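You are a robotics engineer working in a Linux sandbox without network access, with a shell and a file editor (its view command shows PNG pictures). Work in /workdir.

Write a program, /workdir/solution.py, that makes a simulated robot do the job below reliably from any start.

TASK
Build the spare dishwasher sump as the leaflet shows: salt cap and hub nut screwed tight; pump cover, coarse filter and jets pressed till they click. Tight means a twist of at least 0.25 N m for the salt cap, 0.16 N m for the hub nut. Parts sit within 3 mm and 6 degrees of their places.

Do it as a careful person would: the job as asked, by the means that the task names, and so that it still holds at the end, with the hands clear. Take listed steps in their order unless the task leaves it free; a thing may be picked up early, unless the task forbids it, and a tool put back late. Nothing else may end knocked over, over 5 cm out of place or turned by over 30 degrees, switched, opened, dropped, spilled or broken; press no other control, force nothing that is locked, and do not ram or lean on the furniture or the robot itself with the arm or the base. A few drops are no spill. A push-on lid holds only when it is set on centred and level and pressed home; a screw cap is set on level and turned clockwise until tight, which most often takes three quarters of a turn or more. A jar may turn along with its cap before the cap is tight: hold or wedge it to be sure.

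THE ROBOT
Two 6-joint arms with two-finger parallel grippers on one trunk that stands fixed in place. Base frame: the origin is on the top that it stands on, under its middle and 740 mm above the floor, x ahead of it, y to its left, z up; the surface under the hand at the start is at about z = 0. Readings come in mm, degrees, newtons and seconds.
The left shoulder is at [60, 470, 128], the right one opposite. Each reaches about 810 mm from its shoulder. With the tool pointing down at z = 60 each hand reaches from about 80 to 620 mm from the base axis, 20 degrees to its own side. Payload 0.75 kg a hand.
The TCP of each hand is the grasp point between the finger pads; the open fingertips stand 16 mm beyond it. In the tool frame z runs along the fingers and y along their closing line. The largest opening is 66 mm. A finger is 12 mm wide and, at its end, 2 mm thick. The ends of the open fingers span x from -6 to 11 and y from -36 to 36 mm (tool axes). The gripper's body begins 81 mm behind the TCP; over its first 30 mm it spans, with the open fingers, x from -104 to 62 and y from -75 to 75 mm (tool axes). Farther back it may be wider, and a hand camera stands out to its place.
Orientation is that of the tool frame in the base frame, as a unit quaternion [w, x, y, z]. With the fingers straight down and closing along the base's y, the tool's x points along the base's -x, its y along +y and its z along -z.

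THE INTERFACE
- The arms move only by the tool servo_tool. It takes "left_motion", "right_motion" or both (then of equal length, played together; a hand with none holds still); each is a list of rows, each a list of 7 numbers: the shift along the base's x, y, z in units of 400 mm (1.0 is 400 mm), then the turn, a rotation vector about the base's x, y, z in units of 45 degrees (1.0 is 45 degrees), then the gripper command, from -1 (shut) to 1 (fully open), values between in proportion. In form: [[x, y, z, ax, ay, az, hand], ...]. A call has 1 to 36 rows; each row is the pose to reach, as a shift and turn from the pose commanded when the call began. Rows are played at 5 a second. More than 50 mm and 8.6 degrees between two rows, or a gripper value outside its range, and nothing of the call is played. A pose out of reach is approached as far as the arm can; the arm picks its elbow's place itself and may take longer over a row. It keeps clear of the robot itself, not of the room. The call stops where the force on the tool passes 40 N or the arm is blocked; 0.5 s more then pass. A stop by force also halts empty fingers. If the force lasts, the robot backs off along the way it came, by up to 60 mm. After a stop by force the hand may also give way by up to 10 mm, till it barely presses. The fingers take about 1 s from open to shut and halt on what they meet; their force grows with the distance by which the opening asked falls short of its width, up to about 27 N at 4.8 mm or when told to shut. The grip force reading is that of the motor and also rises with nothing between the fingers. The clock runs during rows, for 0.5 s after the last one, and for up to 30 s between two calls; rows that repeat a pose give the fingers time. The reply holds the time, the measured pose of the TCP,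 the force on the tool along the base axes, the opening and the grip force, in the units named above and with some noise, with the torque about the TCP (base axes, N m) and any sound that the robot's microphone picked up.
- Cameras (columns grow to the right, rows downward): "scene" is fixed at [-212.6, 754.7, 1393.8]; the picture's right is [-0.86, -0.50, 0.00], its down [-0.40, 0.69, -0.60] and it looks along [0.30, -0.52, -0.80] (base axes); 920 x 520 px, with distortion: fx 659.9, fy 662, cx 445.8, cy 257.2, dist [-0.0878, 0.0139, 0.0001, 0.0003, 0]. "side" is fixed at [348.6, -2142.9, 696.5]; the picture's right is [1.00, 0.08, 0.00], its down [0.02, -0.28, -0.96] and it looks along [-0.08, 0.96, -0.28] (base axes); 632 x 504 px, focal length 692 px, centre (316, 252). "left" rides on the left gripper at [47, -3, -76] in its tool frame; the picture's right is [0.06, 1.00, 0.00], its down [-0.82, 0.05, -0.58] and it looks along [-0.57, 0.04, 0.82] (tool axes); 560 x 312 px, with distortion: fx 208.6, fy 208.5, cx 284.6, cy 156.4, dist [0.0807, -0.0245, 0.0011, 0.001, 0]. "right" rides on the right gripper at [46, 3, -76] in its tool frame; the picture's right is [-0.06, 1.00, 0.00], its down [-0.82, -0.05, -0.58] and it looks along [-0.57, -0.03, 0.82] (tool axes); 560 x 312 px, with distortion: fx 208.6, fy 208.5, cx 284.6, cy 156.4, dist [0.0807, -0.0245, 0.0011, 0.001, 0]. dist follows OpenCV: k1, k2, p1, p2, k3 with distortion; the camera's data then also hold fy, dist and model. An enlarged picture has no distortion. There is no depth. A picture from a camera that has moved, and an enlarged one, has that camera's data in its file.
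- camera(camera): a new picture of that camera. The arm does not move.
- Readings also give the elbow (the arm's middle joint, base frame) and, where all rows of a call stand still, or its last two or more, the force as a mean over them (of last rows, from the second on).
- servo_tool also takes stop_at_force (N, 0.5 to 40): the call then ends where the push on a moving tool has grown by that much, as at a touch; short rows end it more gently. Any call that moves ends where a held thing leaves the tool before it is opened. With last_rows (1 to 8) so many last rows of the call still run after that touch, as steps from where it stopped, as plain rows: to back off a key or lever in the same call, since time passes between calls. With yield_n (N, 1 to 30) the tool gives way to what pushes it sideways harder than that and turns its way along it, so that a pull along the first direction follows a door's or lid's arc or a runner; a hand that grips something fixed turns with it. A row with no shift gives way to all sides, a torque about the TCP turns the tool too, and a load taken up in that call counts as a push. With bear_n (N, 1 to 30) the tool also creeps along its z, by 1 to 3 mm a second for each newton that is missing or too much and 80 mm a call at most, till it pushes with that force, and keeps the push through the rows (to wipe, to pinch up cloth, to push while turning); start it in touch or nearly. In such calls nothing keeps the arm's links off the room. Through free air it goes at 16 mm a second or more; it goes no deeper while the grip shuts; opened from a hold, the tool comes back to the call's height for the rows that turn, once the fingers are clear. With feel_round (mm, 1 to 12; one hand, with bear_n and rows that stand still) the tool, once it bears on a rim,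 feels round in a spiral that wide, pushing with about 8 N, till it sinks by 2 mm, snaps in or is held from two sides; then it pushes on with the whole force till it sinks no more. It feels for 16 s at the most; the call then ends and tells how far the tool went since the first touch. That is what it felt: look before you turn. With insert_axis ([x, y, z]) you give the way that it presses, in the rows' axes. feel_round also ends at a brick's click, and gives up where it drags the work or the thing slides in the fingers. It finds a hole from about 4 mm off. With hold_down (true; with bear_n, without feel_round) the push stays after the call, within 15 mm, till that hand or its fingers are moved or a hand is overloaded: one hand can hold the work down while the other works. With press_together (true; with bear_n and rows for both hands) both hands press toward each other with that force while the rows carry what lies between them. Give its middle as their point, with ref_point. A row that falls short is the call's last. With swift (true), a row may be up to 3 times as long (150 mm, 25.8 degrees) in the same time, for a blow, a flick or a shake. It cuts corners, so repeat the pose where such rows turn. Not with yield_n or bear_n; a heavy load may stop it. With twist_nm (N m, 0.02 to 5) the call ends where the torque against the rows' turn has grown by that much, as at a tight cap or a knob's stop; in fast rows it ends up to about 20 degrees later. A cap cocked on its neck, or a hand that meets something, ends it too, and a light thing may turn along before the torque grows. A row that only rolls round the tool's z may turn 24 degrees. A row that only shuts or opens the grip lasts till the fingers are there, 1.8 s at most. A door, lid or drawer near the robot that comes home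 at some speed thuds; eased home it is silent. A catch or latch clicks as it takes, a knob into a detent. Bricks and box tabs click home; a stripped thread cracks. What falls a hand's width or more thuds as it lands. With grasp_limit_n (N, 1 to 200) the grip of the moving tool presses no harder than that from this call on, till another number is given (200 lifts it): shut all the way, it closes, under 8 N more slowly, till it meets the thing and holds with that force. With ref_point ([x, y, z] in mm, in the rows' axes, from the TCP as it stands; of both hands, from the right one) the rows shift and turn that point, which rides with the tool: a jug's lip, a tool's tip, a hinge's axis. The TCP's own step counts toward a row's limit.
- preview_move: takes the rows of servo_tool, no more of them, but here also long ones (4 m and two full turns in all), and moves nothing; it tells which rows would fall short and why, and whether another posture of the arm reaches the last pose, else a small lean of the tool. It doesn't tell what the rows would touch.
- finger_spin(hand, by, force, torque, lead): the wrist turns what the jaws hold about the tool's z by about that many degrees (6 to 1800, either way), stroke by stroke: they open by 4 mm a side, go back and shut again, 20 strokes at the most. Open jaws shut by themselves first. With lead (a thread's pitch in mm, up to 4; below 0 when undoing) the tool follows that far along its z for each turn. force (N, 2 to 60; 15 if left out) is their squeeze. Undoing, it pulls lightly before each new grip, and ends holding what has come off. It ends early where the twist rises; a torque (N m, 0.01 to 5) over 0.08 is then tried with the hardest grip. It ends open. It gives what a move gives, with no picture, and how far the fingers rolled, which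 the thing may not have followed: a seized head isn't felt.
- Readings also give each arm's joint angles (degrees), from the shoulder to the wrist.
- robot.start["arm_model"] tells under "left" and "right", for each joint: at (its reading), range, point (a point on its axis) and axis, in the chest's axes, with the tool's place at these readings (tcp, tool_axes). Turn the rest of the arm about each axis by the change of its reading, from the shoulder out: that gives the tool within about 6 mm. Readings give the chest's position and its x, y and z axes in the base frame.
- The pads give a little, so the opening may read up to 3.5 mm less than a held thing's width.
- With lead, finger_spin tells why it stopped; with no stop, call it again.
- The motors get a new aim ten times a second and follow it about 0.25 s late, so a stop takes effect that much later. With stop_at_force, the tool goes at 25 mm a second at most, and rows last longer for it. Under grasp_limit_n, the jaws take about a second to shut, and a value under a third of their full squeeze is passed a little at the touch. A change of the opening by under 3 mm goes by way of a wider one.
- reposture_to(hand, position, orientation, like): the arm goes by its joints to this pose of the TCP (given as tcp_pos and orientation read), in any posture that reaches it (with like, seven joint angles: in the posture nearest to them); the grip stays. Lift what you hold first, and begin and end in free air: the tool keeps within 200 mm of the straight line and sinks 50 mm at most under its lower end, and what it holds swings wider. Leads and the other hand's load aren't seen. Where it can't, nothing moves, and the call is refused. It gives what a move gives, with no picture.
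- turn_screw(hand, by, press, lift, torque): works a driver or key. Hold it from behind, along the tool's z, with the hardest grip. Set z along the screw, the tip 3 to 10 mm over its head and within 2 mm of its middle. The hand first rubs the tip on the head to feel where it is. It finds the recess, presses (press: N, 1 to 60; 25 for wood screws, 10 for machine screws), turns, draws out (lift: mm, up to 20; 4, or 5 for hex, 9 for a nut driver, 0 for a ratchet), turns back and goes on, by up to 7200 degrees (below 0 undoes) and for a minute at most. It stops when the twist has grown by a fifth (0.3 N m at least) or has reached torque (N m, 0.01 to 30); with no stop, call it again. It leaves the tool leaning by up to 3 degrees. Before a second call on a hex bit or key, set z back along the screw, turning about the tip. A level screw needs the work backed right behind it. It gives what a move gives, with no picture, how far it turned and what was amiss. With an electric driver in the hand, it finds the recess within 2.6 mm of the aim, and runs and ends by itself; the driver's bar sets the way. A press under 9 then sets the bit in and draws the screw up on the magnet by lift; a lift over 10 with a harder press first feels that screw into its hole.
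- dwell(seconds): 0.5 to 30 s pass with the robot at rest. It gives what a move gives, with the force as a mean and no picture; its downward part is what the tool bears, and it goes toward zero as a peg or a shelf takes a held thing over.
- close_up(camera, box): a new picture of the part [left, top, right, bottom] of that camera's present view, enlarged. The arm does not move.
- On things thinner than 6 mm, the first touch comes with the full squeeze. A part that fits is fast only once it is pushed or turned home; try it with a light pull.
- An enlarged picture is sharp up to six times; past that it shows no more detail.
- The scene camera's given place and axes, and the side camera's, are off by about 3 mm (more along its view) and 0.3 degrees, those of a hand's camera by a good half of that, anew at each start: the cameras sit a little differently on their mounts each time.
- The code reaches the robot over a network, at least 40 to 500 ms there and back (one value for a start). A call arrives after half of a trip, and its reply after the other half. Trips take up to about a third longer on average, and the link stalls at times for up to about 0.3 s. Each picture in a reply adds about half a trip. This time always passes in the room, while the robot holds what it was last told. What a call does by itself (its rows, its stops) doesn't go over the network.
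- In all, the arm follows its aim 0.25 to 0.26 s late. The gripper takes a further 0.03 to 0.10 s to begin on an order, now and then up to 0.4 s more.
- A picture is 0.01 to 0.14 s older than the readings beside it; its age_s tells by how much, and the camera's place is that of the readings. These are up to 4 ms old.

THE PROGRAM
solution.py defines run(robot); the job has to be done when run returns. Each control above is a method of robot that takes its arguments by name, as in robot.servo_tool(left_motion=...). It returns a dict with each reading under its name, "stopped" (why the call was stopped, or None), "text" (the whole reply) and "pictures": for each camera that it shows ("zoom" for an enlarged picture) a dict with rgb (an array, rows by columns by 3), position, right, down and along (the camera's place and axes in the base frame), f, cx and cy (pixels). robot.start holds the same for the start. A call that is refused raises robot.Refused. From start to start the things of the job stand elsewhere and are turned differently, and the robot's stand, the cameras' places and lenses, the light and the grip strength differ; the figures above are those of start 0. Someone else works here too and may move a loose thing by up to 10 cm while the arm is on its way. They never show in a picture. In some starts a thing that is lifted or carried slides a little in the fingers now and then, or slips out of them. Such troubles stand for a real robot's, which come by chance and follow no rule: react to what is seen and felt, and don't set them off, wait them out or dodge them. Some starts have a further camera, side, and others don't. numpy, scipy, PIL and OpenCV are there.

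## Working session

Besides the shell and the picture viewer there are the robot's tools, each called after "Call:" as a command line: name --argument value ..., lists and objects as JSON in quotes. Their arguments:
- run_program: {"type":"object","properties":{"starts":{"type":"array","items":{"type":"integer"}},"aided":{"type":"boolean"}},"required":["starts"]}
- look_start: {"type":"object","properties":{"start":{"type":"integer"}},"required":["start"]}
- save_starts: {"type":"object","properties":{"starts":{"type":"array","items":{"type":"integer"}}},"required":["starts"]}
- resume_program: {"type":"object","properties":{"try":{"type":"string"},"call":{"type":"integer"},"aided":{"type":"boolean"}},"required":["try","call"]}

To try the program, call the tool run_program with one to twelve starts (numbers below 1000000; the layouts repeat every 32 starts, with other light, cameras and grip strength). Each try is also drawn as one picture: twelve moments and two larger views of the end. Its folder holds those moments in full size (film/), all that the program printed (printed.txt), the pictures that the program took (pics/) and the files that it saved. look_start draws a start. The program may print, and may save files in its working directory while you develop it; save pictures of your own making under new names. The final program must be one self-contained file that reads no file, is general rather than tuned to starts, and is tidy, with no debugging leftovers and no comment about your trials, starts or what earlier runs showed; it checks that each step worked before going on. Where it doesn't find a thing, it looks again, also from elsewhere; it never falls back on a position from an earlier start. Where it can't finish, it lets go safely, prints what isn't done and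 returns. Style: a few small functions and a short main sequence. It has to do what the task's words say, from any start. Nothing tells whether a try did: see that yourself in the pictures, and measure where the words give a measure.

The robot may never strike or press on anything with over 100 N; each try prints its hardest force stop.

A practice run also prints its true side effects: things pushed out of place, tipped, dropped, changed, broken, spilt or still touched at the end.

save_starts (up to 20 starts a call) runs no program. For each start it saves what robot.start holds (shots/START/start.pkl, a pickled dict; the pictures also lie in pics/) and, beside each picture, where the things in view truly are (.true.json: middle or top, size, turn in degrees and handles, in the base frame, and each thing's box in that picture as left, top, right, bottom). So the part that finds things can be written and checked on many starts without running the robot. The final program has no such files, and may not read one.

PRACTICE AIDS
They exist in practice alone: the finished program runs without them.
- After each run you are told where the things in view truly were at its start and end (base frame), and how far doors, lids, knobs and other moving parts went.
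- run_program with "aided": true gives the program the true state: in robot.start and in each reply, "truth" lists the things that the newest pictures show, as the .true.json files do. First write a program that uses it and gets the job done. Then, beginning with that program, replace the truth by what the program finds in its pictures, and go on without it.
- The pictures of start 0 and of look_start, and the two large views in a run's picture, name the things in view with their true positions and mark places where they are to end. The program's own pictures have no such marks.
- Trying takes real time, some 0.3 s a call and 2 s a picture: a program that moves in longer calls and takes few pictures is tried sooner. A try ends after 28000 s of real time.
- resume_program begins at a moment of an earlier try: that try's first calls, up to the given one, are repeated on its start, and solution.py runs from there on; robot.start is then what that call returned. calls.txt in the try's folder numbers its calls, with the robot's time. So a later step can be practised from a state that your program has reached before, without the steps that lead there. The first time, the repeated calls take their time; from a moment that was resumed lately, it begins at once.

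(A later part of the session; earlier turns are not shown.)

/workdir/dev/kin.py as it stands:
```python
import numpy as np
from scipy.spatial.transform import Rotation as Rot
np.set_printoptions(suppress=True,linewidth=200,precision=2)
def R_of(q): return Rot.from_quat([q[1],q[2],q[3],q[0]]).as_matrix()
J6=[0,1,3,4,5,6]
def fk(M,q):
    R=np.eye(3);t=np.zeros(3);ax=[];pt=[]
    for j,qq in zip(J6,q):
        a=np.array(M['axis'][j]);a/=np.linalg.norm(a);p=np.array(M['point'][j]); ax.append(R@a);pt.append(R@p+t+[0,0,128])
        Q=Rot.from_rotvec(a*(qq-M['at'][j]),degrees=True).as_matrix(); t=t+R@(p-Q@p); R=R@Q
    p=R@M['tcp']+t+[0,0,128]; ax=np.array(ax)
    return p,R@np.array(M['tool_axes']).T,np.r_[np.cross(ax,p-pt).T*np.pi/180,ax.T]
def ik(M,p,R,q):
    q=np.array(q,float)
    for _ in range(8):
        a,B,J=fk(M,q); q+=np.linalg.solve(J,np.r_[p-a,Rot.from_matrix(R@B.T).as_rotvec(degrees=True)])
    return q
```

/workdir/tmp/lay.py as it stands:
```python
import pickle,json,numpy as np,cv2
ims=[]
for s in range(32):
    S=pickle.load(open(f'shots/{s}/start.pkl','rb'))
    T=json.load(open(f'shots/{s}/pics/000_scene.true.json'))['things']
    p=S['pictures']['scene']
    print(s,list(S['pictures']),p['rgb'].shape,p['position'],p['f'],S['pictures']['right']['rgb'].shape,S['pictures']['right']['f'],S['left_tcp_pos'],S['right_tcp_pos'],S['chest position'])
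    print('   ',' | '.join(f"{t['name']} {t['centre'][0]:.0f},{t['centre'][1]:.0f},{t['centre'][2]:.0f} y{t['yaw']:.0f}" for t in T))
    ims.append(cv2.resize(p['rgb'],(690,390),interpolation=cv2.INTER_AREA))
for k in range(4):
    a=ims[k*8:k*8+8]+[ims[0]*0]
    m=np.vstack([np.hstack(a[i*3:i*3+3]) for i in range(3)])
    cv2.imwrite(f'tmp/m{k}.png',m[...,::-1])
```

View /workdir/start0/pics/000_scene.png

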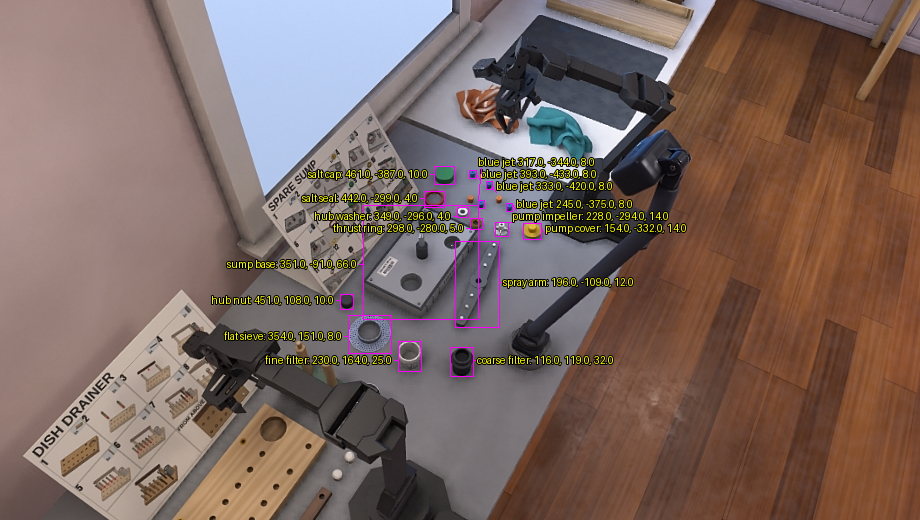

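```bash
cd /workdir; ls runs/003_start27/pics runs/004_start27/pics runs/005_start27/pics runs/007_start1/pics runs/008_start12/pics | head -150; python tmp/lay.py | head -80
```

```text
runs/003_start27/pics:
000_left.json
000_left.png
000_right.json
000_right.png
000_scene.json
000_scene.png
000_side.json
000_side.png
001_zoom.json
001_zoom.png
002_zoom.json
002_zoom.png
003_zoom.json
003_zoom.png
004_zoom.json
004_zoom.png
005_right.json
005_right.png

runs/004_start27/pics:
000_left.json
000_left.png
000_right.json
000_right.png
000_scene.json
000_scene.png
000_side.json
000_side.png

runs/005_start27/pics:
000_left.json
000_left.png
000_right.json
000_right.png
000_scene.json
000_scene.png
000_side.json
000_side.png
002_right.json
002_right.png
003_zoom.json
003_zoom.png
004_zoom.json
004_zoom.png
005_zoom.json
005_zoom.png
006_zoom.json
006_zoom.png
007_zoom.json
007_zoom.png
009_zoom.json
009_zoom.png
010_zoom.json
010_zoom.png
011_zoom.json
011_zoom.png
012_zoom.json
012_zoom.png

runs/007_start1/pics:
000_left.json
000_left.png
000_right.json
000_right.png
000_scene.json
000_scene.png
000_side.json
000_side.png
001_right.json
001_right.png

runs/008_start12/pics:
000_left.json
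000_left.png
000_right.json
000_right.png
000_scene.json
000_scene.png
000_side.json
000_side.png
001_right.json
001_right.png
003_right.json
003_right.png
006_right.json
006_right.png
008_right.json
008_right.png
010_right.json
010_right.png
012_right.json
012_right.png
015_right.json
015_right.png
017_right.json
017_right.png
019_right.json
019_right.png
022_right.json
022_right.png
024_right.json
024_right.png
026_right.json
026_right.png
029_right.json
029_right.png
031_right.json
031_right.png
033_right.json
033_right.png
036_right.json
036_right.png
038_right.json
038_right.png
040_right.json
040_right.png
043_right.json
043_right.png
045_right.json
045_right.png
047_right.json
047_right.png
050_right.json
050_right.png
052_right.json
052_right.png
054_left.json
054_left.png
057_left.json
057_left.png
060_left.json
060_left.png
062_left.json
062_left.png
064_left.json
064_left.png
067_left.json
067_left.png
069_left.json
069_left.png
072_left.json
072_left.png
074_left.json
074_left.png
0 ['scene', 'right', 'left', 'side'] (520, 920, 3) [-212.6  754.7 1393.8] 659.9 (312, 560, 3) 208.6 [395.7, 470.0, 203.6] [265.7, -383.8, 313.7] [0.0, 0.1, 128.0]
    sump base 351,-91,66 y-90 | pump impeller 228,-294,14 y-71 | fine filter 230,164,25 y-88 | flat sieve 354,151,8 y-102 | salt seal 442,-299,4 y-91 | thrust ring 298,-280,5 y-74 | spray arm 196,-109,12 y-81 | hub washer 349,-296,4 y-93 | pump cover 154,-332,14 y-126 | coarse filter 116,119,32 y-127 | salt cap 461,-387,10 y-68 | hub nut 451,108,10 y-90 | blue jet 245,-375,8 y-107 | blue jet 393,-433,8 y-54 | blue jet 317,-344,8 y-78 | blue jet 333,-420,8 y-54
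1 ['scene', 'right', 'left', 'side'] (520, 920, 3) [ 281.   612.8 1223.2] 659.9 (312, 560, 3) 208.6 [396.2, 470.8, 251.7] [307.2, -363.9, 257.6] [0.0, 0.1, 128.2]
    sump base 376,-88,66 y-85 | pump impeller 170,-280,14 y-87 | fine filter 180,96,25 y-71 | flat sieve 342,166,8 y-105 | salt seal 431,-289,4 y-89 | thrust ring 275,-280,5 y-87 | spray arm 188,-96,12 y-106 | hub washer 327,-276,4 y-103 | pump cover 191,-356,14 y-73 | coarse filter 180,221,32 y-93 | salt cap 491,-381,10 y-127 | hub nut 447,98,10 y-86 | blue jet 274,-349,8 y-98 | blue jet 256,-384,8 y-98 | blue jet 329,-347,8 y-77 | blue jet 319,-391,8 y-55
2 ['scene', 'right', 'left', 'side'] (520, 920, 3) [ 640.6  610.7 1459.2] 659.9 (312, 560, 3) 208.6 [396.3, 470.4, 253.1] [314.9, -328.6, 258.6] [0.1, 0.1, 128.2]
    sump base 372,-94,66 y-86 | pump impeller 216,-257,14 y-115 | fine filter 185,139,25 y-126 | flat sieve 332,143,8 y-95 | salt seal 435,-309,4 y-101 | thrust ring 309,-299,5 y-87 | spray arm 166,-71,12 y-78 | hub washer 365,-299,4 y-87 | pump cover 141,-250,14 y-87 | coarse filter 205,227,32 y-78 | salt cap 456,-417,10 y-101 | hub nut 454,105,10 y-106 | blue jet 184,-311,8 y-103 | blue jet 215,-400,8 y-76 | blue jet 252,-371,8 y-121 | blue jet 295,-411,8 y-99
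3 ['scene', 'right', 'left', 'side'] (520, 920, 3) [-236.3  527.1 1567.3] 659.9 (312, 560, 3) 208.6 [395.2, 469.4, 203.4] [323.8, -408.8, 330.1] [0.1, -0.1, 127.9]
    sump base 361,-80,66 y-89 | pump impeller 230,-339,14 y-92 | fine filter 126,67,25 y-117 | flat sieve 350,205,8 y-99 | salt seal 433,-281,4 y-87 | thrust ring 314,-271,5 y-69 | spray arm 166,-122,12 y-89 | hub washer 366,-259,4 y-92 | pump cover 115,-317,14 y-62 | coarse filter 211,193,32 y-81 | salt cap 501,-377,10 y-63 | hub nut 450,157,10 y-128 | blue jet 282,-320,8 y-85 | blue jet 177,-368,8 y-110 | blue jet 262,-284,8 y-90 | blue jet 300,-367,8 y-113
4 ['scene', 'right', 'left', 'side'] (520, 920, 3) [-612.7  717.8 1526.4] 659.9 (312, 560, 3) 208.6 [395.0, 469.8, 203.5] [325.3, -407.0, 320.8] [0.0, -0.2, 128.0]
    sump base 383,-94,66 y-91 | pump impeller 233,-278,14 y-57 | fine filter 160,84,25 y-79 | flat sieve 350,183,8 y-106 | salt seal 434,-288,4 y-80 | thrust ring 319,-286,5 y-95 | spray arm 244,-69,12 y-96 | hub washer 372,-294,4 y-93 | pump cover 142,-260,14 y-101 | coarse filter 216,207,32 y-59 | salt cap 489,-374,10 y-101 | hub nut 457,139,10 y-86 | blue jet 288,-347,8 y-82 | blue jet 237,-344,8 y-110 | blue jet 417,-353,8 y-86 | blue jet 277,-402,8 y-72
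5 ['scene', 'right', 'left', 'side'] (520, 920, 3) [-386.1  624.6 1554.1] 659.9 (312, 560, 3) 208.6 [395.1, 469.7, 203.2] [323.5, -391.3, 341.7] [0.1, -0.2, 128.0]
    sump base 336,-81,66 y-90 | pump impeller 216,-311,14 y-120 | fine filter 210,146,25 y-89 | flat sieve 406,195,8 y-80 | salt seal 430,-284,4 y-98 | thrust ring 280,-286,5 y-87 | spray arm 161,-68,12 y-88 | hub washer 454,-209,4 y-98 | pump cover 128,-330,14 y-69 | coarse filter 281,228,32 y-65 | salt cap 487,-376,10 y-78 | hub nut 455,82,10 y-90 | blue jet 165,-231,8 y-100 | blue jet 417,-366,8 y-129 | blue jet 339,-319,8 y-103 | blue jet 292,-421,8 y-73
6 ['scene', 'right', 'left', 'side'] (520, 920, 3) [-437.2  835.2 1408.3] 659.9 (312, 560, 3) 208.6 [396.9, 470.9, 303.9] [327.1, -362.1, 310.5] [0.1, 0.0, 128.0]
    sump base 329,-83,66 y-90 | pump impeller 200,-296,14 y-85 | fine filter 196,92,25 y-83 | flat sieve 358,184,8 y-101 | salt seal 425,-274,4 y-88 | thrust ring 302,-282,5 y-85 | spray arm 189,-91,12 y-94 | hub washer 446,-184,4 y-92 | pump cover 178,-371,14 y-79 | coarse filter 228,208,32 y-94 | salt cap 521,-394,10 y-94 | hub nut 460,103,10 y-87 | blue jet 246,-376,8 y-88 | blue jet 269,-328,8 y-67 | blue jet 366,-296,8 y-70 | blue jet 319,-337,8 y-103
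7 ['scene', 'right', 'left', 'side'] (520, 920, 3) [ 412.7  560.7 1150.8] 648.2 (312, 560, 3) 208.6 [395.8, 469.5, 254.4] [323.1, -401.0, 260.4] [-0.1, -0.0, 128.1]
    sump base 368,-95,66 y-86 | pump impeller 222,-276,14 y-67 | fine filter 227,117,25 y-95 | flat sieve 382,196,8 y-76 | salt seal 445,-290,4 y-90 | thrust ring 286,-293,5 y-86 | spray arm 163,-92,12 y-87 | hub washer 375,-289,4 y-83 | pump cover 86,-315,14 y-128 | coarse filter 125,110,32 y-108 | salt cap 558,-372,10 y-90 | hub nut 360,91,10 y-102 | blue jet 331,-295,8 y-72 | blue jet 156,-372,8 y-81 | blue jet 204,-330,8 y-99 | blue jet 308,-423,8 y-68
8 ['scene', 'right', 'left', 'side'] (520, 920, 3) [-200.   663.  1463.9] 659.9 (312, 560, 3) 208.6 [395.9, 470.6, 260.5] [299.5, -359.2, 266.8] [0.0, -0.2, 128.1]
    sump base 363,-95,66 y-93 | pump impeller 224,-280,14 y-102 | fine filter 234,160,25 y-89 | flat sieve 362,170,8 y-103 | salt seal 433,-319,4 y-80 | thrust ring 310,-283,5 y-93 | spray arm 194,-88,12 y-75 | hub washer 358,-301,4 y-88 | pump cover 161,-366,14 y-78 | coarse filter 91,90,32 y-100 | salt cap 523,-386,10 y-75 | hub nut 457,139,10 y-95 | blue jet 228,-341,8 y-74 | blue jet 231,-395,8 y-110 | blue jet 296,-336,8 y-75 | blue jet 284,-391,8 y-87
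9 ['scene', 'right', 'left', 'side'] (520, 920, 3) [ 662.7  253.1 1108. ] 604.3 (312, 560, 3) 208.6 [395.5, 469.9, 203.5] [358.5, -405.9, 324.0] [0.0, 0.0, 128.1]
    sump base 386,-87,66 y-88 | pump impeller 165,-279,14 y-70 | fine filter 139,91,25 y-114 | flat sieve 352,192,8 y-70 | salt seal 447,-329,4 y-91 | thrust ring 310,-280,5 y-99 | spray arm 247,-72,12 y-86 | hub washer 363,-285,4 y-90 | pump cover 91,-282,14 y-77 | coarse filter 183,213,32 y-72 | salt cap 463,-418,10 y-84 | hub nut 455,100,10 y-90 | blue jet 259,-250,8 y-87 | blue jet 253,-301,8 y-119 | blue jet 237,-350,8 y-63 | blue jet 449,-269,8 y-104
10 ['scene', 'right', 'left', 'side'] (520, 920, 3) [-342.4  807.7 1390. ] 659.9 (312, 560, 3) 208.6 [395.8, 469.9, 244.2] [258.2, -367.1, 250.6] [0.0, -0.0, 128.0]
    sump base 351,-83,66 y-86 | pump impeller 210,-275,14 y-67 | fine filter 197,139,25 y-90 | flat sieve 337,183,8 y-107 | salt seal 436,-293,4 y-79 | thrust ring 291,-288,5 y-84 | spray arm 189,-67,12 y-94 | hub washer 368,-280,4 y-88 | pump cover 130,-265,14 y-101 | coarse filter 109,136,32 y-56 | salt cap 510,-384,10 y-56 | hub nut 439,145,10 y-102 | blue jet 267,-334,8 y-104 | blue jet 377,-420,8 y-94 | blue jet 439,-356,8 y-82 | blue jet 303,-414,8 y-82
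11 ['scene', 'right', 'left', 'side'] (520, 920, 3) [-635.4  753.9 1528.6] 659.9 (312, 560, 3) 208.6 [396.2, 470.1, 265.0] [259.9, -371.3, 271.6] [-0.0, -0.1, 127.8]
    sump base 382,-80,66 y-88 | pump impeller 200,-279,14 y-67 | fine filter 231,125,25 y-73 | flat sieve 360,145,8 y-94 | salt seal 433,-292,4 y-90 | thrust ring 282,-283,5 y-76 | spray arm 221,-100,12 y-100 | hub washer 357,-296,4 y-92 | pump cover 168,-361,14 y-110 | coarse filter 111,86,32 y-96 | salt cap 460,-412,10 y-100 | hub nut 452,137,10 y-70 | blue jet 238,-359,8 y-93 | blue jet 270,-402,8 y-63 | blue jet 325,-350,8 y-84 | blue jet 284,-328,8 y-77
12 ['scene', 'right', 'left', 'side'] (520, 920, 3) [ 641.   103.7 1237.3] 653.5 (312, 560, 3) 208.6 [395.9, 470.5, 251.6] [333.9, -481.3, 257.5] [-0.1, -0.2, 128.0]
    sump base 347,-94,66 y-94 | pump impeller 129,-240,14 y-123 | fine filter 218,147,25 y-122 | flat sieve 340,209,8 y-71 | salt seal 438,-329,4 y-96 | thrust ring 308,-289,5 y-83 | spray arm 203,-104,12 y-90 | hub washer 366,-292,4 y-88 | pump cover 209,-357,14 y-75 | coarse filter 202,236,32 y-73 | salt cap 531,-373,10 y-79 | hub nut 379,109,10 y-98 | blue jet 230,-283,8 y-99 | blue jet 269,-412,8 y-68 | blue jet 416,-272,8 y-106 | blue jet 454,-411,8 y-61
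13 ['scene', 'right', 'left', 'side'] (520, 920, 3) [-269.2  584.2 1553.7] 659.9 (312, 560, 3) 208.6 [395.4, 470.5, 203.7] [265.6, -323.6, 336.2] [-0.0, 0.0, 128.0]
    sump base 375,-81,66 y-93 | pump impeller 90,-148,14 y-105 | fine filter 200,140,25 y-95 | flat sieve 339,197,8 y-67 | salt seal 441,-304,4 y-94 | thrust ring 308,-279,5 y-96 | spray arm 182,-69,12 y-76 | hub washer 379,-289,4 y-87 | pump cover 143,-251,14 y-90 | coarse filter 126,180,32 y-81 | salt cap 442,-398,10 y-71 | hub nut 455,102,10 y-92 | blue jet 246,-327,8 y-91 | blue jet 191,-319,8 y-85 | blue jet 284,-370,8 y-114 | blue jet 317,-411,8 y-92
14 ['scene', 'right', 'left', 'side'] (520, 920, 3) [ 132.1  741.3 1211.2] 659.9 (312, 560, 3) 208.6 [395.3, 469.4, 203.2] [328.6, -414.4, 341.6] [0.1, 0.1, 128.0]
    sump base 374,-88,66 y-93 | pump impeller 216,-323,14 y-113 | fine filter 175,116,25 y-77 | flat sieve 340,202,8 y-88 | salt seal 445,-290,4 y-90 | thrust ring 313,-286,5 y-110 | spray arm 158,-69,12 y-81 | hub washer 380,-286,4 y-89 | pump cover 95,-309,14 y-100 | coarse filter 149,194,32 y-75 | salt cap 455,-376,10 y-74 | hub nut 381,102,10 y-92 | blue jet 163,-252,8 y-108 | blue jet 202,-401,8 y-68 | blue jet 305,-346,8 y-93 | blue jet 319,-434,8 y-115
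15 ['scene', 'right', 'left', 'side'] (520, 920, 3) [  84.6  706.1 1261.4] 659.9 (312, 560, 3) 208.6 [395.0, 471.1, 203.0] [275.5, -360.6, 350.0] [0.0, 0.1, 128.0]
    sump base 343,-80,66 y-92 | pump impeller 218,-280,14 y-88 | fine filter 277,133,25 y-106 | flat sieve 409,204,8 y-77 | salt seal 437,-331,4 y-89 | thrust ring 301,-291,5 y-86 | spray arm 158,-97,12 y-97 | hub washer 368,-285,4 y-64 | pump cover 185,-349,14 y-98 | coarse filter 175,199,32 y-112 | salt cap 525,-349,10 y-92 | hub nut 433,103,10 y-92 | blue jet 246,-357,8 y-68 | blue jet 342,-443,8 y-67 | blue jet 424,-265,8 y-79 | blue jet 325,-361,8 y-75
16 ['scene', 'right', 'left', 'side'] (520, 920, 3) [-183.7  796.5 1376.9] 659.9 (312, 560, 3) 208.6 [396.8, 469.5, 300.8] [285.4, -369.0, 306.8] [-0.1, 0.2, 128.0]
    sump base 351,-86,66 y-84 | pump impeller 218,-291,14 y-95 | fine filter 168,114,25 y-107 | flat sieve 334,176,8 y-98 | salt seal 445,-290,4 y-90 | thrust ring 299,-290,5 y-87 | spray arm 171,-83,12 y-97 | hub washer 377,-285,4 y-84 | pump cover 114,-328,14 y-94 | coarse filter 196,198,32 y-83 | salt cap 451,-378,10 y-90 | hub nut 458,129,10 y-92 | blue jet 258,-346,8 y-87 | blue jet 174,-344,8 y-88 | blue jet 304,-341,8 y-103 | blue jet 333,-425,8 y-120
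17 ['scene', 'right', 'left', 'side'] (520, 920, 3) [  68.8  858.3 1163.1] 659.9 (312, 560, 3) 208.6 [396.9, 469.7, 288.1] [317.5, -468.8, 294.5] [0.2, -0.0, 128.0]
    sump base 333,-97,66 y-88 | pump impeller 214,-284,14 y-77 | fine filter 184,96,25 y-78 | flat sieve 331,139,8 y-83 | salt seal 445,-290,4 y-90 | thrust ring 317,-300,5 y-89 | spray arm 165,-106,12 y-90 | hub washer 370,-290,4 y-84 | pump cover 138,-306,14 y-67 | coarse filter 216,195,32 y-112 | salt cap 451,-409,10 y-113 | hub nut 426,89,10 y-54 | blue jet 225,-345,8 y-81 | blue jet 266,-368,8 y-68 | blue jet 336,-349,8 y-97 | blue jet 273,-282,8 y-91
18 ['scene', 'right', 'left', 'side'] (520, 920, 3) [-609.7  639.4 1577.8] 659.9 (312, 560, 3) 208.6 [397.0, 469.7, 288.5] [332.8, -410.0, 294.1] [-0.1, -0.0, 128.0]
    sump base 339,-86,66 y-92 | pump impeller 191,-274,14 y-89 | fine filter 190,101,25 y-79 | flat sieve 347,199,8 y-94 | salt seal 445,-329,4 y-92 | thrust ring 290,-267,5 y-93 | spray arm 184,-98,12 y-82 | hub washer 403,-267,4 y-92 | pump cover 182,-359,14 y-82 | coarse filter 130,194,32 y-126 | salt cap 563,-366,10 y-51 | hub nut 458,145,10 y-89 | blue jet 292,-341,8 y-114 | blue jet 335,-427,8 y-61 | blue jet 282,-382,8 y-104 | blue jet 245,-261,8 y-101
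19 ['scene', 'right', 'left', 'side'] (520, 920, 3) [ 457.   631.4 1040.2] 659.9 (312, 560, 3) 208.6 [396.2, 470.9, 259.6] [364.5, -470.7, 264.2] [-0.0, -0.1, 128.0]
    sump base 375,-96,66 y-93 | pump impeller 93,-150,14 y-60 | fine filter 203,107,25 y-98 | flat sieve 335,131,8 y-90 | salt seal 428,-291,4 y-90 | thrust ring 286,-290,5 y-91 | spray arm 204,-78,12 y-89 | hub washer 343,-282,4 y-82 | pump cover 98,-232,14 y-109 | coarse filter 171,226,32 y-111 | salt cap 480,-379,10 y-99 | hub nut 431,131,10 y-74 | blue jet 206,-242,8 y-69 | blue jet 237,-312,8 y-65 | blue jet 266,-354,8 y-93 | blue jet 304,-351,8 y-83
20 ['scene', 'right', 'left', 'side'] (520, 920, 3) [-453.7  643.4 1320.4] 659.9 (312, 560, 3) 208.6 [288.0, -2.3, 224.6] [280.8, -310.7, 343.9] [-0.1, 0.1, 128.1]
    sump base 342,-86,66 y-93 | pump impeller 238,-272,14 y-84 | fine filter 202,77,25 y-90 | flat sieve 362,172,8 y-102 | salt seal 437,-285,4 y-94 | thrust ring 309,-286,5 y-82 | spray arm 159,-118,12 y-91 | hub washer 363,-276,4 y-69 | pump cover 92,-315,14 y-58 | coarse filter 157,163,32 y-92 | salt cap 520,-376,10 y-67 | hub nut 455,100,10 y-90 | blue jet 265,-320,8 y-81 | blue jet 243,-401,8 y-59 | blue jet 324,-342,8 y-76 | blue jet 304,-389,8 y-63
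21 ['scene', 'right', 'left', 'side'] (520, 920, 3) [-432.9  885.1 1359.3] 659.9 (312, 560, 3) 208.6 [396.5, 470.5, 280.1] [406.4, -436.9, 285.8] [0.1, 0.1, 127.8]
    sump base 355,-88,66 y-93 | pump impeller 228,-302,14 y-71 | fine filter 228,154,25 y-74 | flat sieve 345,158,8 y-104 | salt seal 433,-289,4 y-95 | thrust ring 298,-273,5 y-88 | spray arm 172,-76,12 y-78 | hub washer 351,-293,4 y-96 | pump cover 132,-287,14 y-84 | coarse filter 109,170,32 y-83 | salt cap 496,-372,10 y-100 | hub nut 459,110,10 y-88 | blue jet 198,-248,8 y-59 | blue jet 238,-351,8 y-66 | blue jet 436,-361,8 y-91 | blue jet 206,-394,8 y-68
22 ['scene', 'right', 'left', 'side'] (520, 920, 3) [   5.1  684.5 1353. ] 659.9 (312, 560, 3) 208.6 [396.1, 470.9, 243.2] [309.8, -392.1, 249.1] [-0.1, -0.0, 127.9]
    sump base 382,-90,66 y-93 | pump impeller 155,-171,14 y-126 | fine filter 210,104,25 y-91 | flat sieve 339,158,8 y-105 | salt seal 431,-289,4 y-92 | thrust ring 316,-274,5 y-84 | spray arm 237,-91,12 y-95 | hub washer 367,-273,4 y-84 | pump cover 103,-313,14 y-81 | coarse filter 147,193,32 y-73 | salt cap 489,-370,10 y-100 | hub nut 439,136,10 y-108 | blue jet 270,-267,8 y-60 | blue jet 151,-247,8 y-89 | blue jet 232,-315,8 y-71 | blue jet 250,-401,8 y-96
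23 ['scene', 'right', 'left', 'side'] (520, 920, 3) [-316.6  626.5 1539.1] 659.9 (312, 560, 3) 208.6 [396.2, 470.1, 270.0] [334.3, -373.1, 276.1] [-0.0, 0.1, 128.0]
    sump base 337,-80,66 y-92 | pump impeller 239,-339,14 y-101 | fine filter 172,99,25 y-89 | flat sieve 348,179,8 y-117 | salt seal 436,-321,4 y-83 | thrust ring 286,-279,5 y-78 | spray arm 169,-83,12 y-89 | hub washer 356,-281,4 y-81 | pump cover 153,-304,14 y-117 | coarse filter 157,202,32 y-85 | salt cap 523,-354,10 y-98 | hub nut 454,152,10 y-79 | blue jet 238,-260,8 y-97 | blue jet 174,-389,8 y-54 | blue jet 312,-344,8 y-67 | blue jet 250,-406,8 y-117
24 ['scene', 'right', 'left', 'side'] (520, 920, 3) [  675.8 -1632.1   967.5] 659.9 (312, 560, 3) 208.6 [396.8, 469.6, 286.6] [251.1, -371.5, 292.1] [-0.1, -0.1, 128.1]
    sump base 355,-93,66 y-92 | pump impeller 260,-277,14 y-97 | fine filter 224,101,25 y-85 | flat sieve 350,155,8 y-99 | salt seal 433,-289,4 y-99 | thrust ring 319,-289,5 y-92 | spray arm 164,-93,12 y-74 | hub washer 365,-285,4 y-90 | pump cover 173,-364,14 y-84 | coarse filter 201,217,32 y-60 | salt cap 506,-396,10 y-56 | hub nut 450,116,10 y-100 | blue jet 415,-365,8 y-75 | blue jet 233,-396,8 y-111 | blue jet 296,-344,8 y-121 | blue jet 281,-384,8 y-91
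25 ['scene', 'right', 'left', 'side'] (520, 920, 3) [-458.8  848.8 1383.3] 659.9 (312, 560, 3) 208.6 [395.3, 470.7, 203.1] [335.0, -434.6, 316.3] [0.0, 0.0, 128.1]
    sump base 345,-86,66 y-92 | pump impeller 184,-252,14 y-84 | fine filter 269,170,25 y-94 | flat sieve 379,199,8 y-93 | salt seal 434,-301,4 y-87 | thrust ring 294,-284,5 y-90 | spray arm 194,-80,12 y-98 | hub washer 341,-299,4 y-91 | pump cover 120,-272,14 y-94 | coarse filter 144,154,32 y-83 | salt cap 478,-388,10 y-105 | hub nut 422,99,10 y-84 | blue jet 195,-309,8 y-75 | blue jet 297,-367,8 y-65 | blue jet 231,-345,8 y-110 | blue jet 380,-420,8 y-107
26 ['scene', 'right', 'left', 'side'] (520, 920, 3) [-433.7  836.6 1372.5] 659.9 (312, 560, 3) 208.6 [395.2, 471.1, 203.4] [347.1, -446.8, 319.6] [0.2, -0.0, 128.1]
    sump base 344,-86,66 y-93 | pump impeller 238,-317,14 y-102 | fine filter 196,127,25 y-115 | flat sieve 351,174,8 y-86 | salt seal 441,-324,4 y-79 | thrust ring 292,-278,5 y-87 | spray arm 161,-100,12 y-70 | hub washer 373,-290,4 y-77 | pump cover 159,-361,14 y-70 | coarse filter 202,214,32 y-71 | salt cap 524,-389,10 y-94 | hub nut 457,142,10 y-96 | blue jet 297,-320,8 y-84 | blue jet 291,-379,8 y-94 | blue jet 337,-346,8 y-87 | blue jet 359,-434,8 y-54
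27 ['scene', 'right', 'left', 'side'] (520, 920, 3) [  71.8  725.1 1279.6] 659.9 (312, 560, 3) 208.6 [396.4, 470.8, 260.5] [320.7, -336.3, 266.0] [-0.1, 0.1, 127.9]
    sump base 351,-87,66 y-84 | pump impeller 189,-307,14 y-101 | fine filter 278,130,25 y-88 | flat sieve 394,207,8 y-102 | salt seal 437,-301,4 y-94 | thrust ring 299,-279,5 y-86 | spray arm 196,-94,12 y-91 | hub washer 370,-299,4 y-82 | pump cover 102,-282,14 y-88 | coarse filter 115,85,32 y-98 | salt cap 494,-393,10 y-79 | hub nut 448,108,10 y-68 | blue jet 239,-376,8 y-94 | blue jet 284,-426,8 y-116 | blue jet 333,-351,8 y-93 | blue jet 411,-390,8 y-105
28 ['scene', 'right', 'left', 'side'] (520, 920, 3) [-210.3  656.7 1476.7] 659.9 (312, 560, 3) 208.6 [395.2, 470.8, 203.2] [327.9, -405.0, 313.3] [0.0, -0.1, 127.9]
    sump base 349,-94,66 y-88 | pump impeller 189,-313,14 y-84 | fine filter 144,58,25 y-93 | flat sieve 335,198,8 y-99 | salt seal 441,-295,4 y-97 | thrust ring 297,-298,5 y-79 | spray arm 164,-134,12 y-88 | hub washer 374,-293,4 y-88 | pump cover 110,-334,14 y-104 | coarse filter 228,193,32 y-104 | salt cap 442,-388,10 y-82 | hub nut 432,156,10 y-117 | blue jet 237,-369,8 y-76 | blue jet 282,-418,8 y-126 | blue jet 219,-235,8 y-122 | blue jet 290,-371,8 y-94
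29 ['scene', 'right', 'left', 'side'] (520, 920, 3) [-389.6  730.7 1476.8] 659.9 (312, 560, 3) 208.6 [396.8, 469.7, 303.6] [376.9, -448.7, 308.4] [0.1, 0.1, 128.1]
    sump base 350,-84,66 y-88 | pump impeller 195,-258,14 y-79 | fine filter 208,119,25 y-85 | flat sieve 329,154,8 y-83 | salt seal 438,-321,4 y-78 | thrust ring 301,-272,5 y-99 | spray arm 184,-83,12 y-85 | hub washer 362,-268,4 y-79 | pump cover 152,-333,14 y-70 | coarse filter 179,210,32 y-102 | salt cap 555,-371,10 y-81 | hub nut 443,133,10 y-122 | blue jet 274,-331,8 y-99 | blue jet 287,-413,8 y-62 | blue jet 345,-310,8 y-93 | blue jet 338,-396,8 y-66
30 ['scene', 'right', 'left', 'side'] (520, 920, 3) [587.2 590.2 943.9] 648.0 (312, 560, 3) 208.6 [396.8, 469.9, 302.4] [320.1, -472.7, 309.0] [-0.0, -0.1, 128.0]
    sump base 361,-86,66 y-93 | pump impeller 93,-189,14 y-72 | fine filter 222,122,25 y-76 | flat sieve 331,173,8 y-97 | salt seal 448,-312,4 y-89 | thrust ring 278,-277,5 y-78 | spray arm 194,-85,12 y-80 | hub washer 363,-278,4 y-62 | pump cover 192,-371,14 y-94 | coarse filter 135,133,32 y-69 | salt cap 492,-390,10 y-81 | hub nut 426,142,10 y-105 | blue jet 193,-255,8 y-64 | blue jet 289,-393,8 y-61 | blue jet 337,-350,8 y-93 | blue jet 243,-327,8 y-85
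31 ['scene', 'right', 'left', 'side'] (520, 920, 3) [ 675.9  886.3 1170.8] 659.9 (312, 560, 3) 208.6 [396.5, 470.2, 282.9] [291.6, -370.3, 288.6] [-0.1, 0.2, 127.8]
    sump base 376,-83,66 y-95 | pump impeller 207,-289,14 y-88 | fine filter 253,167,25 y-73 | flat sieve 379,201,8 y-96 | salt seal 438,-326,4 y-90 | thrust ring 286,-291,5 y-90 | spray arm 185,-105,12 y-66 | hub washer 354,-273,4 y-81 | pump cover 127,-314,14 y-119 | coarse filter 120,152,32 y-60 | salt cap 522,-354,10 y-102 | hub nut 433,106,10 y-106 | blue jet 249,-335,8 y-93 | blue jet 289,-366,8 y-52 | blue jet 333,-347,8 y-84 | blue jet 458,-267,8 y-115
```

```bash
cd /workdir; python -c "
import cv2,numpy as np
f=['runs/005_start27/pics/%03d_zoom.png'%i for i in (3,4,5,6,7,9,10,11,12)]
I=[cv2.imread(x) for x in f]
cv2.imwrite('tmp/a.png',np.vstack([np.hstack(I[i:i+3]) for i in (0,3,6)]))
f=['runs/003_start27/pics/%03d_zoom.png'%i for i in (1,2,3,4)]
I=[cv2.imread(x) for x in f]
print([i.shape for i in I])
cv2.imwrite('tmp/b.png',np.vstack([np.hstack(I[i:i+2]) for i in (0,2)]))
"
```

```text
[(518, 920, 3), (518, 920, 3), (518, 920, 3), (518, 920, 3)]
```

View /workdir/tmp/a.png

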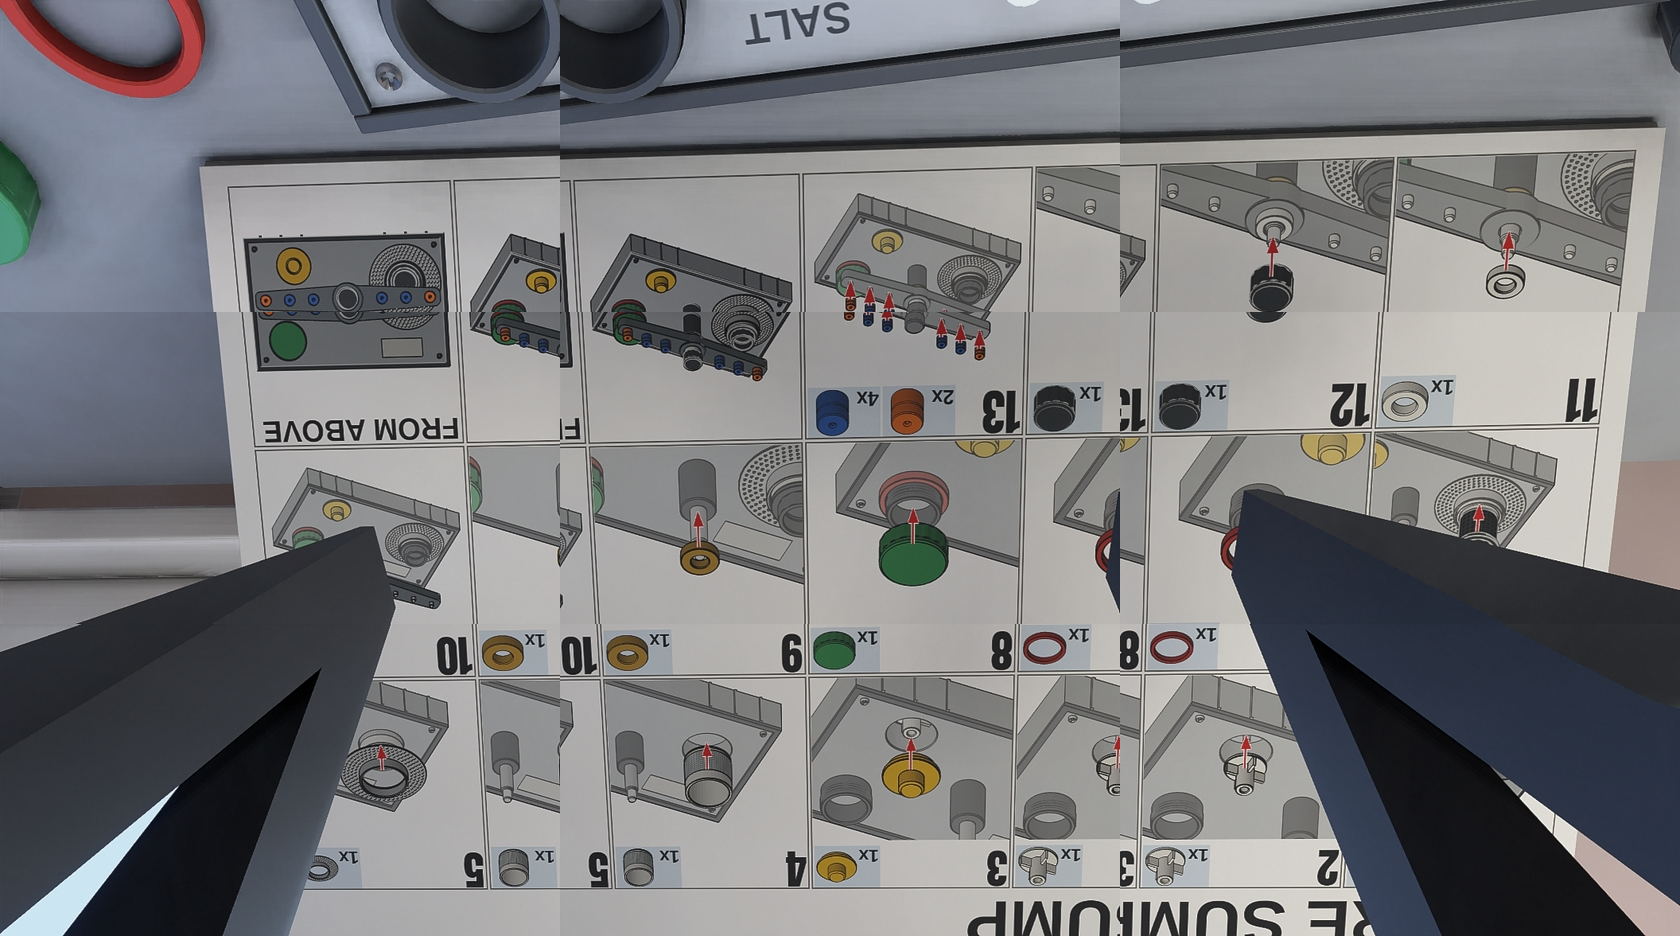

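View /workdir/tmp/b.png

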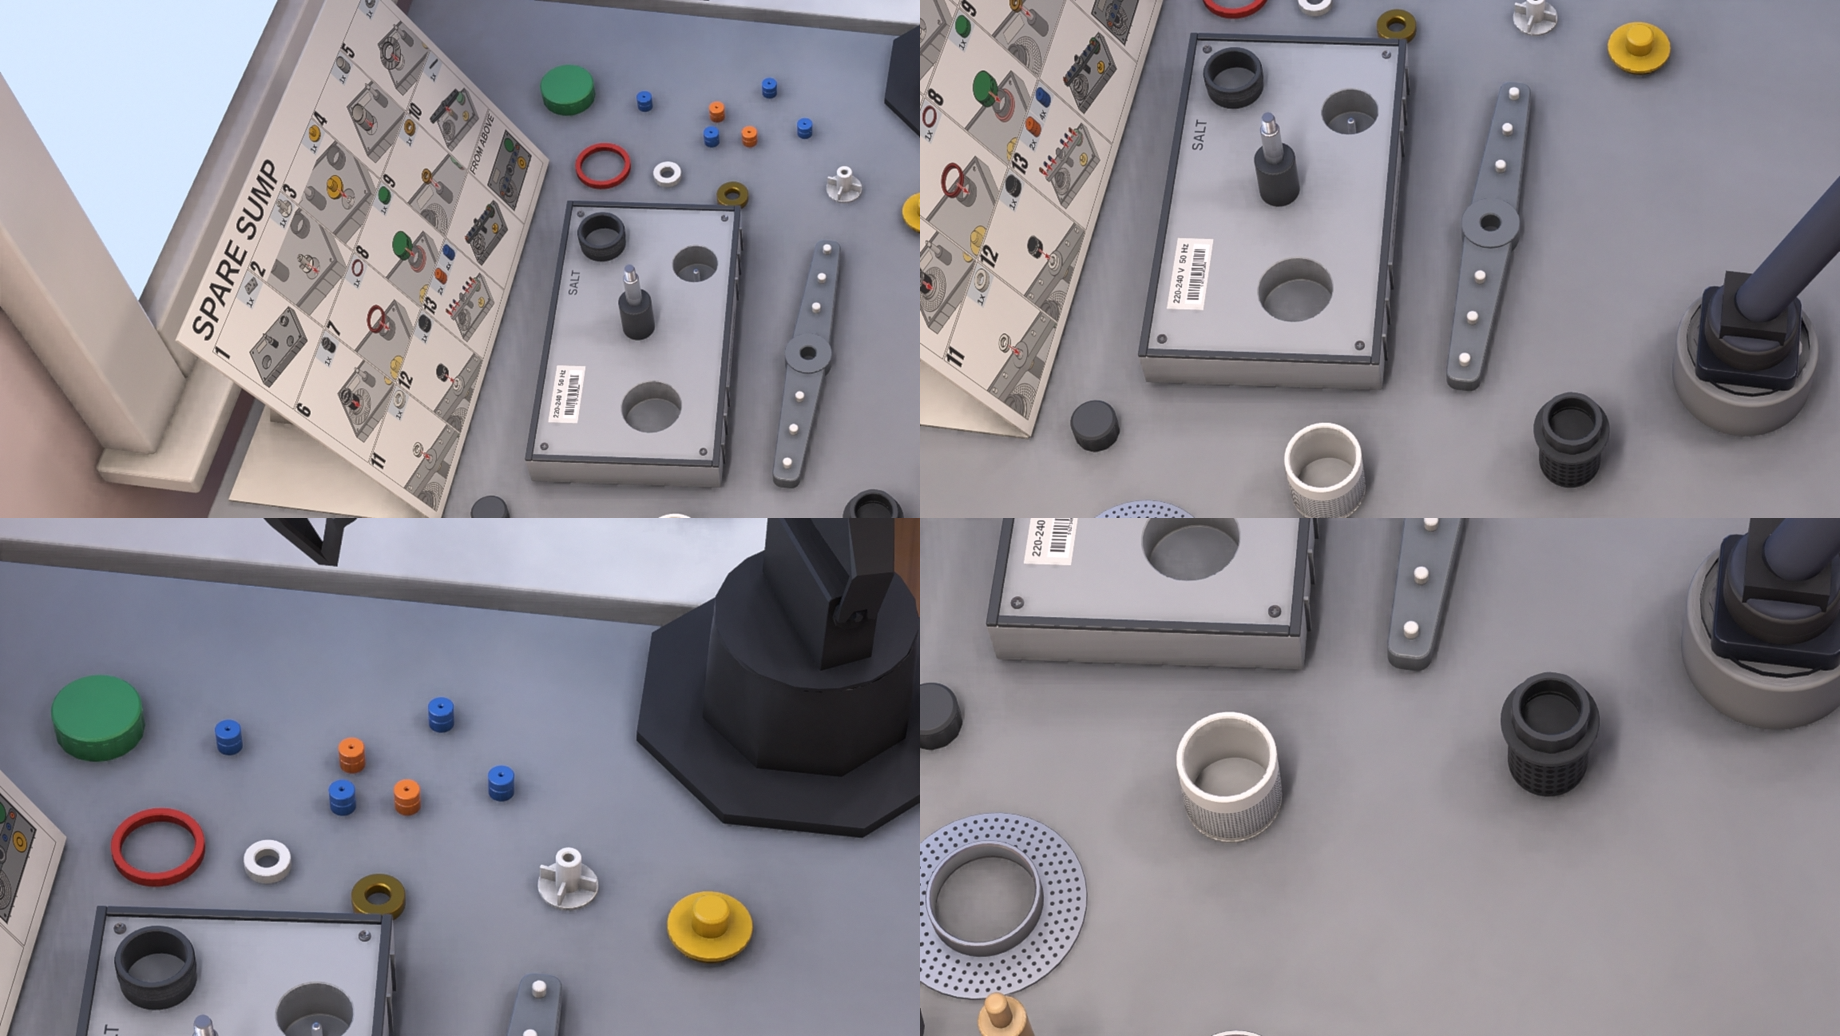

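```bash
cd /workdir; cat dev/plot.py; cat tmp/k3.py; python - <<'E'
import pickle,numpy as np
S,L=pickle.load(open('runs/009_start12/log.pkl','rb'))
print(len(L), type(L[0]), L[0].keys() if isinstance(L[0],dict) else [type(x) for x in L[0]])
print({k:v for k,v in S.items() if k not in('pictures','text','arm_model')})
print(S['arm_model']['right'])
print({k:v for k,v in S['pictures']['right'].items() if k!='rgb'})
E
```

```text
import numpy as np,cv2
COL=[(0,0,220),(0,160,0),(220,0,0),(0,150,220),(200,0,200),(160,160,0)]
def plots(series,fn,w=1700,h=220):
    out=[]
    for name,Y in series:
        Y=np.array(Y,float).reshape(len(Y),-1); im=np.full((h,w,3),255,np.uint8); lo,hi=np.nanmin(Y),np.nanmax(Y); hi+=1e-6
        y=lambda v:int(h-12-(v-lo)/(hi-lo)*(h-24)); st=10**np.floor(np.log10((hi-lo)/2)); st*=2 if (hi-lo)/st>10 else 1
        for v in np.arange(np.ceil(lo/st)*st,hi,st): cv2.line(im,(40,y(v)),(w,y(v)),(220,220,220)); cv2.putText(im,f'{v:.3g}',(0,y(v)+4),0,.4,(0,0,0))
        x=lambda i:int(45+i*(w-50)/len(Y))
        for i in range(0,len(Y),10): cv2.line(im,(x(i),0),(x(i),h),(235,235,235)); cv2.putText(im,str(i),(x(i),h-2),0,.35,(0,0,0))
        for k in range(Y.shape[1]):
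            for i in range(len(Y)):
                cv2.circle(im,(x(i),y(Y[i,k])),2,COL[k%6],-1)
                if i: cv2.line(im,(x(i-1),y(Y[i-1,k])),(x(i),y(Y[i,k])),COL[k%6],1,cv2.LINE_AA)
        cv2.putText(im,name,(50,14),0,.5,(0,0,0)); im[-1]=0; out.append(im)
    cv2.imwrite(fn,np.vstack(out))
import sys,pickle; sys.path.insert(0,'dev')
from kin import *; from plot import *
M,L=pickle.load(open('runs/009_start12/log.pkl','rb')); M=M['right']; side='right'
L=L[:111]
Q=[];C=[];P=[];CP=[];F=[]
P0=L[0]['cp'];rad=np.array([P0[0]-60,P0[1]+470,0]); rad/=np.linalg.norm(rad); B=np.array([rad,np.cross([0,0,1],rad),[0,0,1]])
for l in L:
    r=l['r'];q0=np.array(r[side+'_joint angles'])[J6]; Q.append(ik(M,r[side+'_tcp_pos'],R_of(r[side+'_orientation']),q0)); C.append(ik(M,l['cp'],l['cR'],q0))
    P.append(B@(r[side+'_tcp_pos']-P0));CP.append(B@(l['cp']-P0));F.append(B@r[side+'_force'])
Q,C,P,CP=map(np.array,(Q,C,P,CP))
plots([('cmd r,t,z (red,green,blue) + actual',np.clip(np.c_[CP,P],-20,20)),('err',P-CP),('j2 cmd,act, j4 cmd,act',np.clip(np.c_[C[:,1]-C[0,1],Q[:,1]-C[0,1],C[:,2]-C[0,2],Q[:,2]-C[0,2]],-4,4)),('joint err',(C-Q)[:,[0,1,2,4]]),('F',F)],'tmp/a.png',h=230)
222 <class 'dict'> dict_keys(['tag', 'cp', 'cR', 'r'])
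{'left': {'at': [-0.1, -3.77, 0.0, 89.95, 0.06, 94.7, -0.19], 'range': [[-175.0, 175.0], [-104.0, 70.0], [0.0, 0.0], [2.0, 178.0], [-175.0, 175.0], [-105.0, 126.0], [-175.0, 175.0]], 'point': [[60.0, 470.0, -48.0], [60.0, 470.0, 0.0], [60.0, 470.0, 0.0], [99.7, 470.1, 303.3], [299.3, 470.4, 316.6], [399.0, 470.6, 323.3], [397.4, 470.5, 218.6]], 'axis': [[0.0, 0.0, -1.0], [-0.0018, 1.0, 0.0], [0.0, 0.0, 0.0], [-0.0018, 1.0, 0.0], [-0.9978, -0.0018, -0.0667], [-0.0017, 1.0, -0.0011], [0.0153, 0.0011, 0.9999]], 'slides': [False, False, False, False, False, False, False], 'tcp': [396.1, 470.4, 123.6], 'tool_axes': [[-0.9999, 0.0008, 0.0145], [0.0007, 1.0, -0.0011], [-0.0145, -0.0011, -0.9999]]}, 'right': {'at': [-2.41, -15.42, 0.0, 100.83, 0.02, 95.4, -2.42], 'range': [[-175.0, 175.0], [-104.0, 70.0], [0.0, 0.0], [2.0, 178.0], [-175.0, 175.0], [-105.0, 126.0], [-175.0, 175.0]], 'point': [[60.0, -470.0, -48.0], [60.0, -470.0, 0.0], [60.0, -470.0, 0.0], [37.7, -469.1, 305.1], [236.9, -477.5, 321.1], [336.5, -481.6, 329.1], [335.0, -481.5, 224.3]], 'axis': [[0.0, 0.0, 1.0], [0.0421, 0.9991, 0.0], [0.0, 0.0, 0.0], [0.0421, 0.9991, 0.0], [0.9959, -0.042, 0.0799], [0.0421, 0.9991, 0.0004], [-0.0142, 0.001, -0.9999]], 'slides': [False, False, False, False, False, False, False], 'tcp': [333.7, -481.5, 129.3], 'tool_axes': [[-0.9999, 0.0006, 0.0134], [0.0006, 1.0, 0.001], [-0.0134, 0.001, -0.9999]]}}Traceback (most recent call last):
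  File "<stdin>", line 5, in <module>
KeyError: 'arm_model'
```

```bash
cd /workdir; python tmp/k3.py; python - <<'E'
import pickle,numpy as np
S=pickle.load(open('shots/12/start.pkl','rb'))
print({k:v for k,v in S.items() if k not in('pictures','text','arm_model')})
print({k:v for k,v in S['pictures']['right'].items() if k!='rgb'})
M,L=pickle.load(open('runs/009_start12/log.pkl','rb'))
import itertools
print([(k,len(list(g))) for k,g in itertools.groupby(l['tag'] for l in L)])
E
```

```text
{'stopped': None, 'clock': 0.0, 'left_tcp_pos': [395.9, 470.5, 251.6], 'left_orientation': [-0.007, 0.0, 1.0, -0.001], 'left_force': [0.3, 0.4, 0.3], 'left_torque': [-0.03, 0.05, 0.0], 'left_finger_gap': 66.1, 'left_gripper_force': 0.0, 'left_joint angles': [-0.1, -3.8, 0.0, 89.9, 0.1, 94.7, -0.2], 'left_elbow': [103.1, 470.4, 428.4], 'right_tcp_pos': [333.9, -481.3, 257.5], 'right_orientation': [-0.007, 0.0, 1.0, 0.001], 'right_force': [-0.4, 0.2, 0.7], 'right_torque': [0.0, -0.04, 0.02], 'right_finger_gap': 65.7, 'right_gripper_force': 0.0, 'right_joint angles': [-2.4, -15.4, 0.0, 100.8, 0.0, 95.4, -2.4], 'right_elbow': [39.9, -468.8, 435.6], 'chest position': [-0.1, -0.2, 128.0], 'chest axes': [[1.0, 0.0004, 0.0], [-0.0004, 1.0, 0.0], [0.0, 0.0, 1.0]]}
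{'position': array([ 289. , -478.3,  334.2]), 'right': array([6.050e-02, 9.982e-01, 6.000e-04]), 'down': array([ 0.825 , -0.0504,  0.563 ]), 'along': array([ 0.562 , -0.0336, -0.8265]), 'f': 208.6, 'cx': 284.6, 'cy': 156.4, 'fy': 208.5, 'dist': array([ 0.0807, -0.0245,  0.0011,  0.001 ,  0.    ]), 'model': 'radial', 'age_s': 0.124}
[('go', 1), ('dwell', 2), ('z', 32), ('r', 32), ('t', 32), ('Z', 12), ('go', 1), ('dwell', 2), ('z', 32), ('r', 32), ('t', 32), ('Z', 12)]
```

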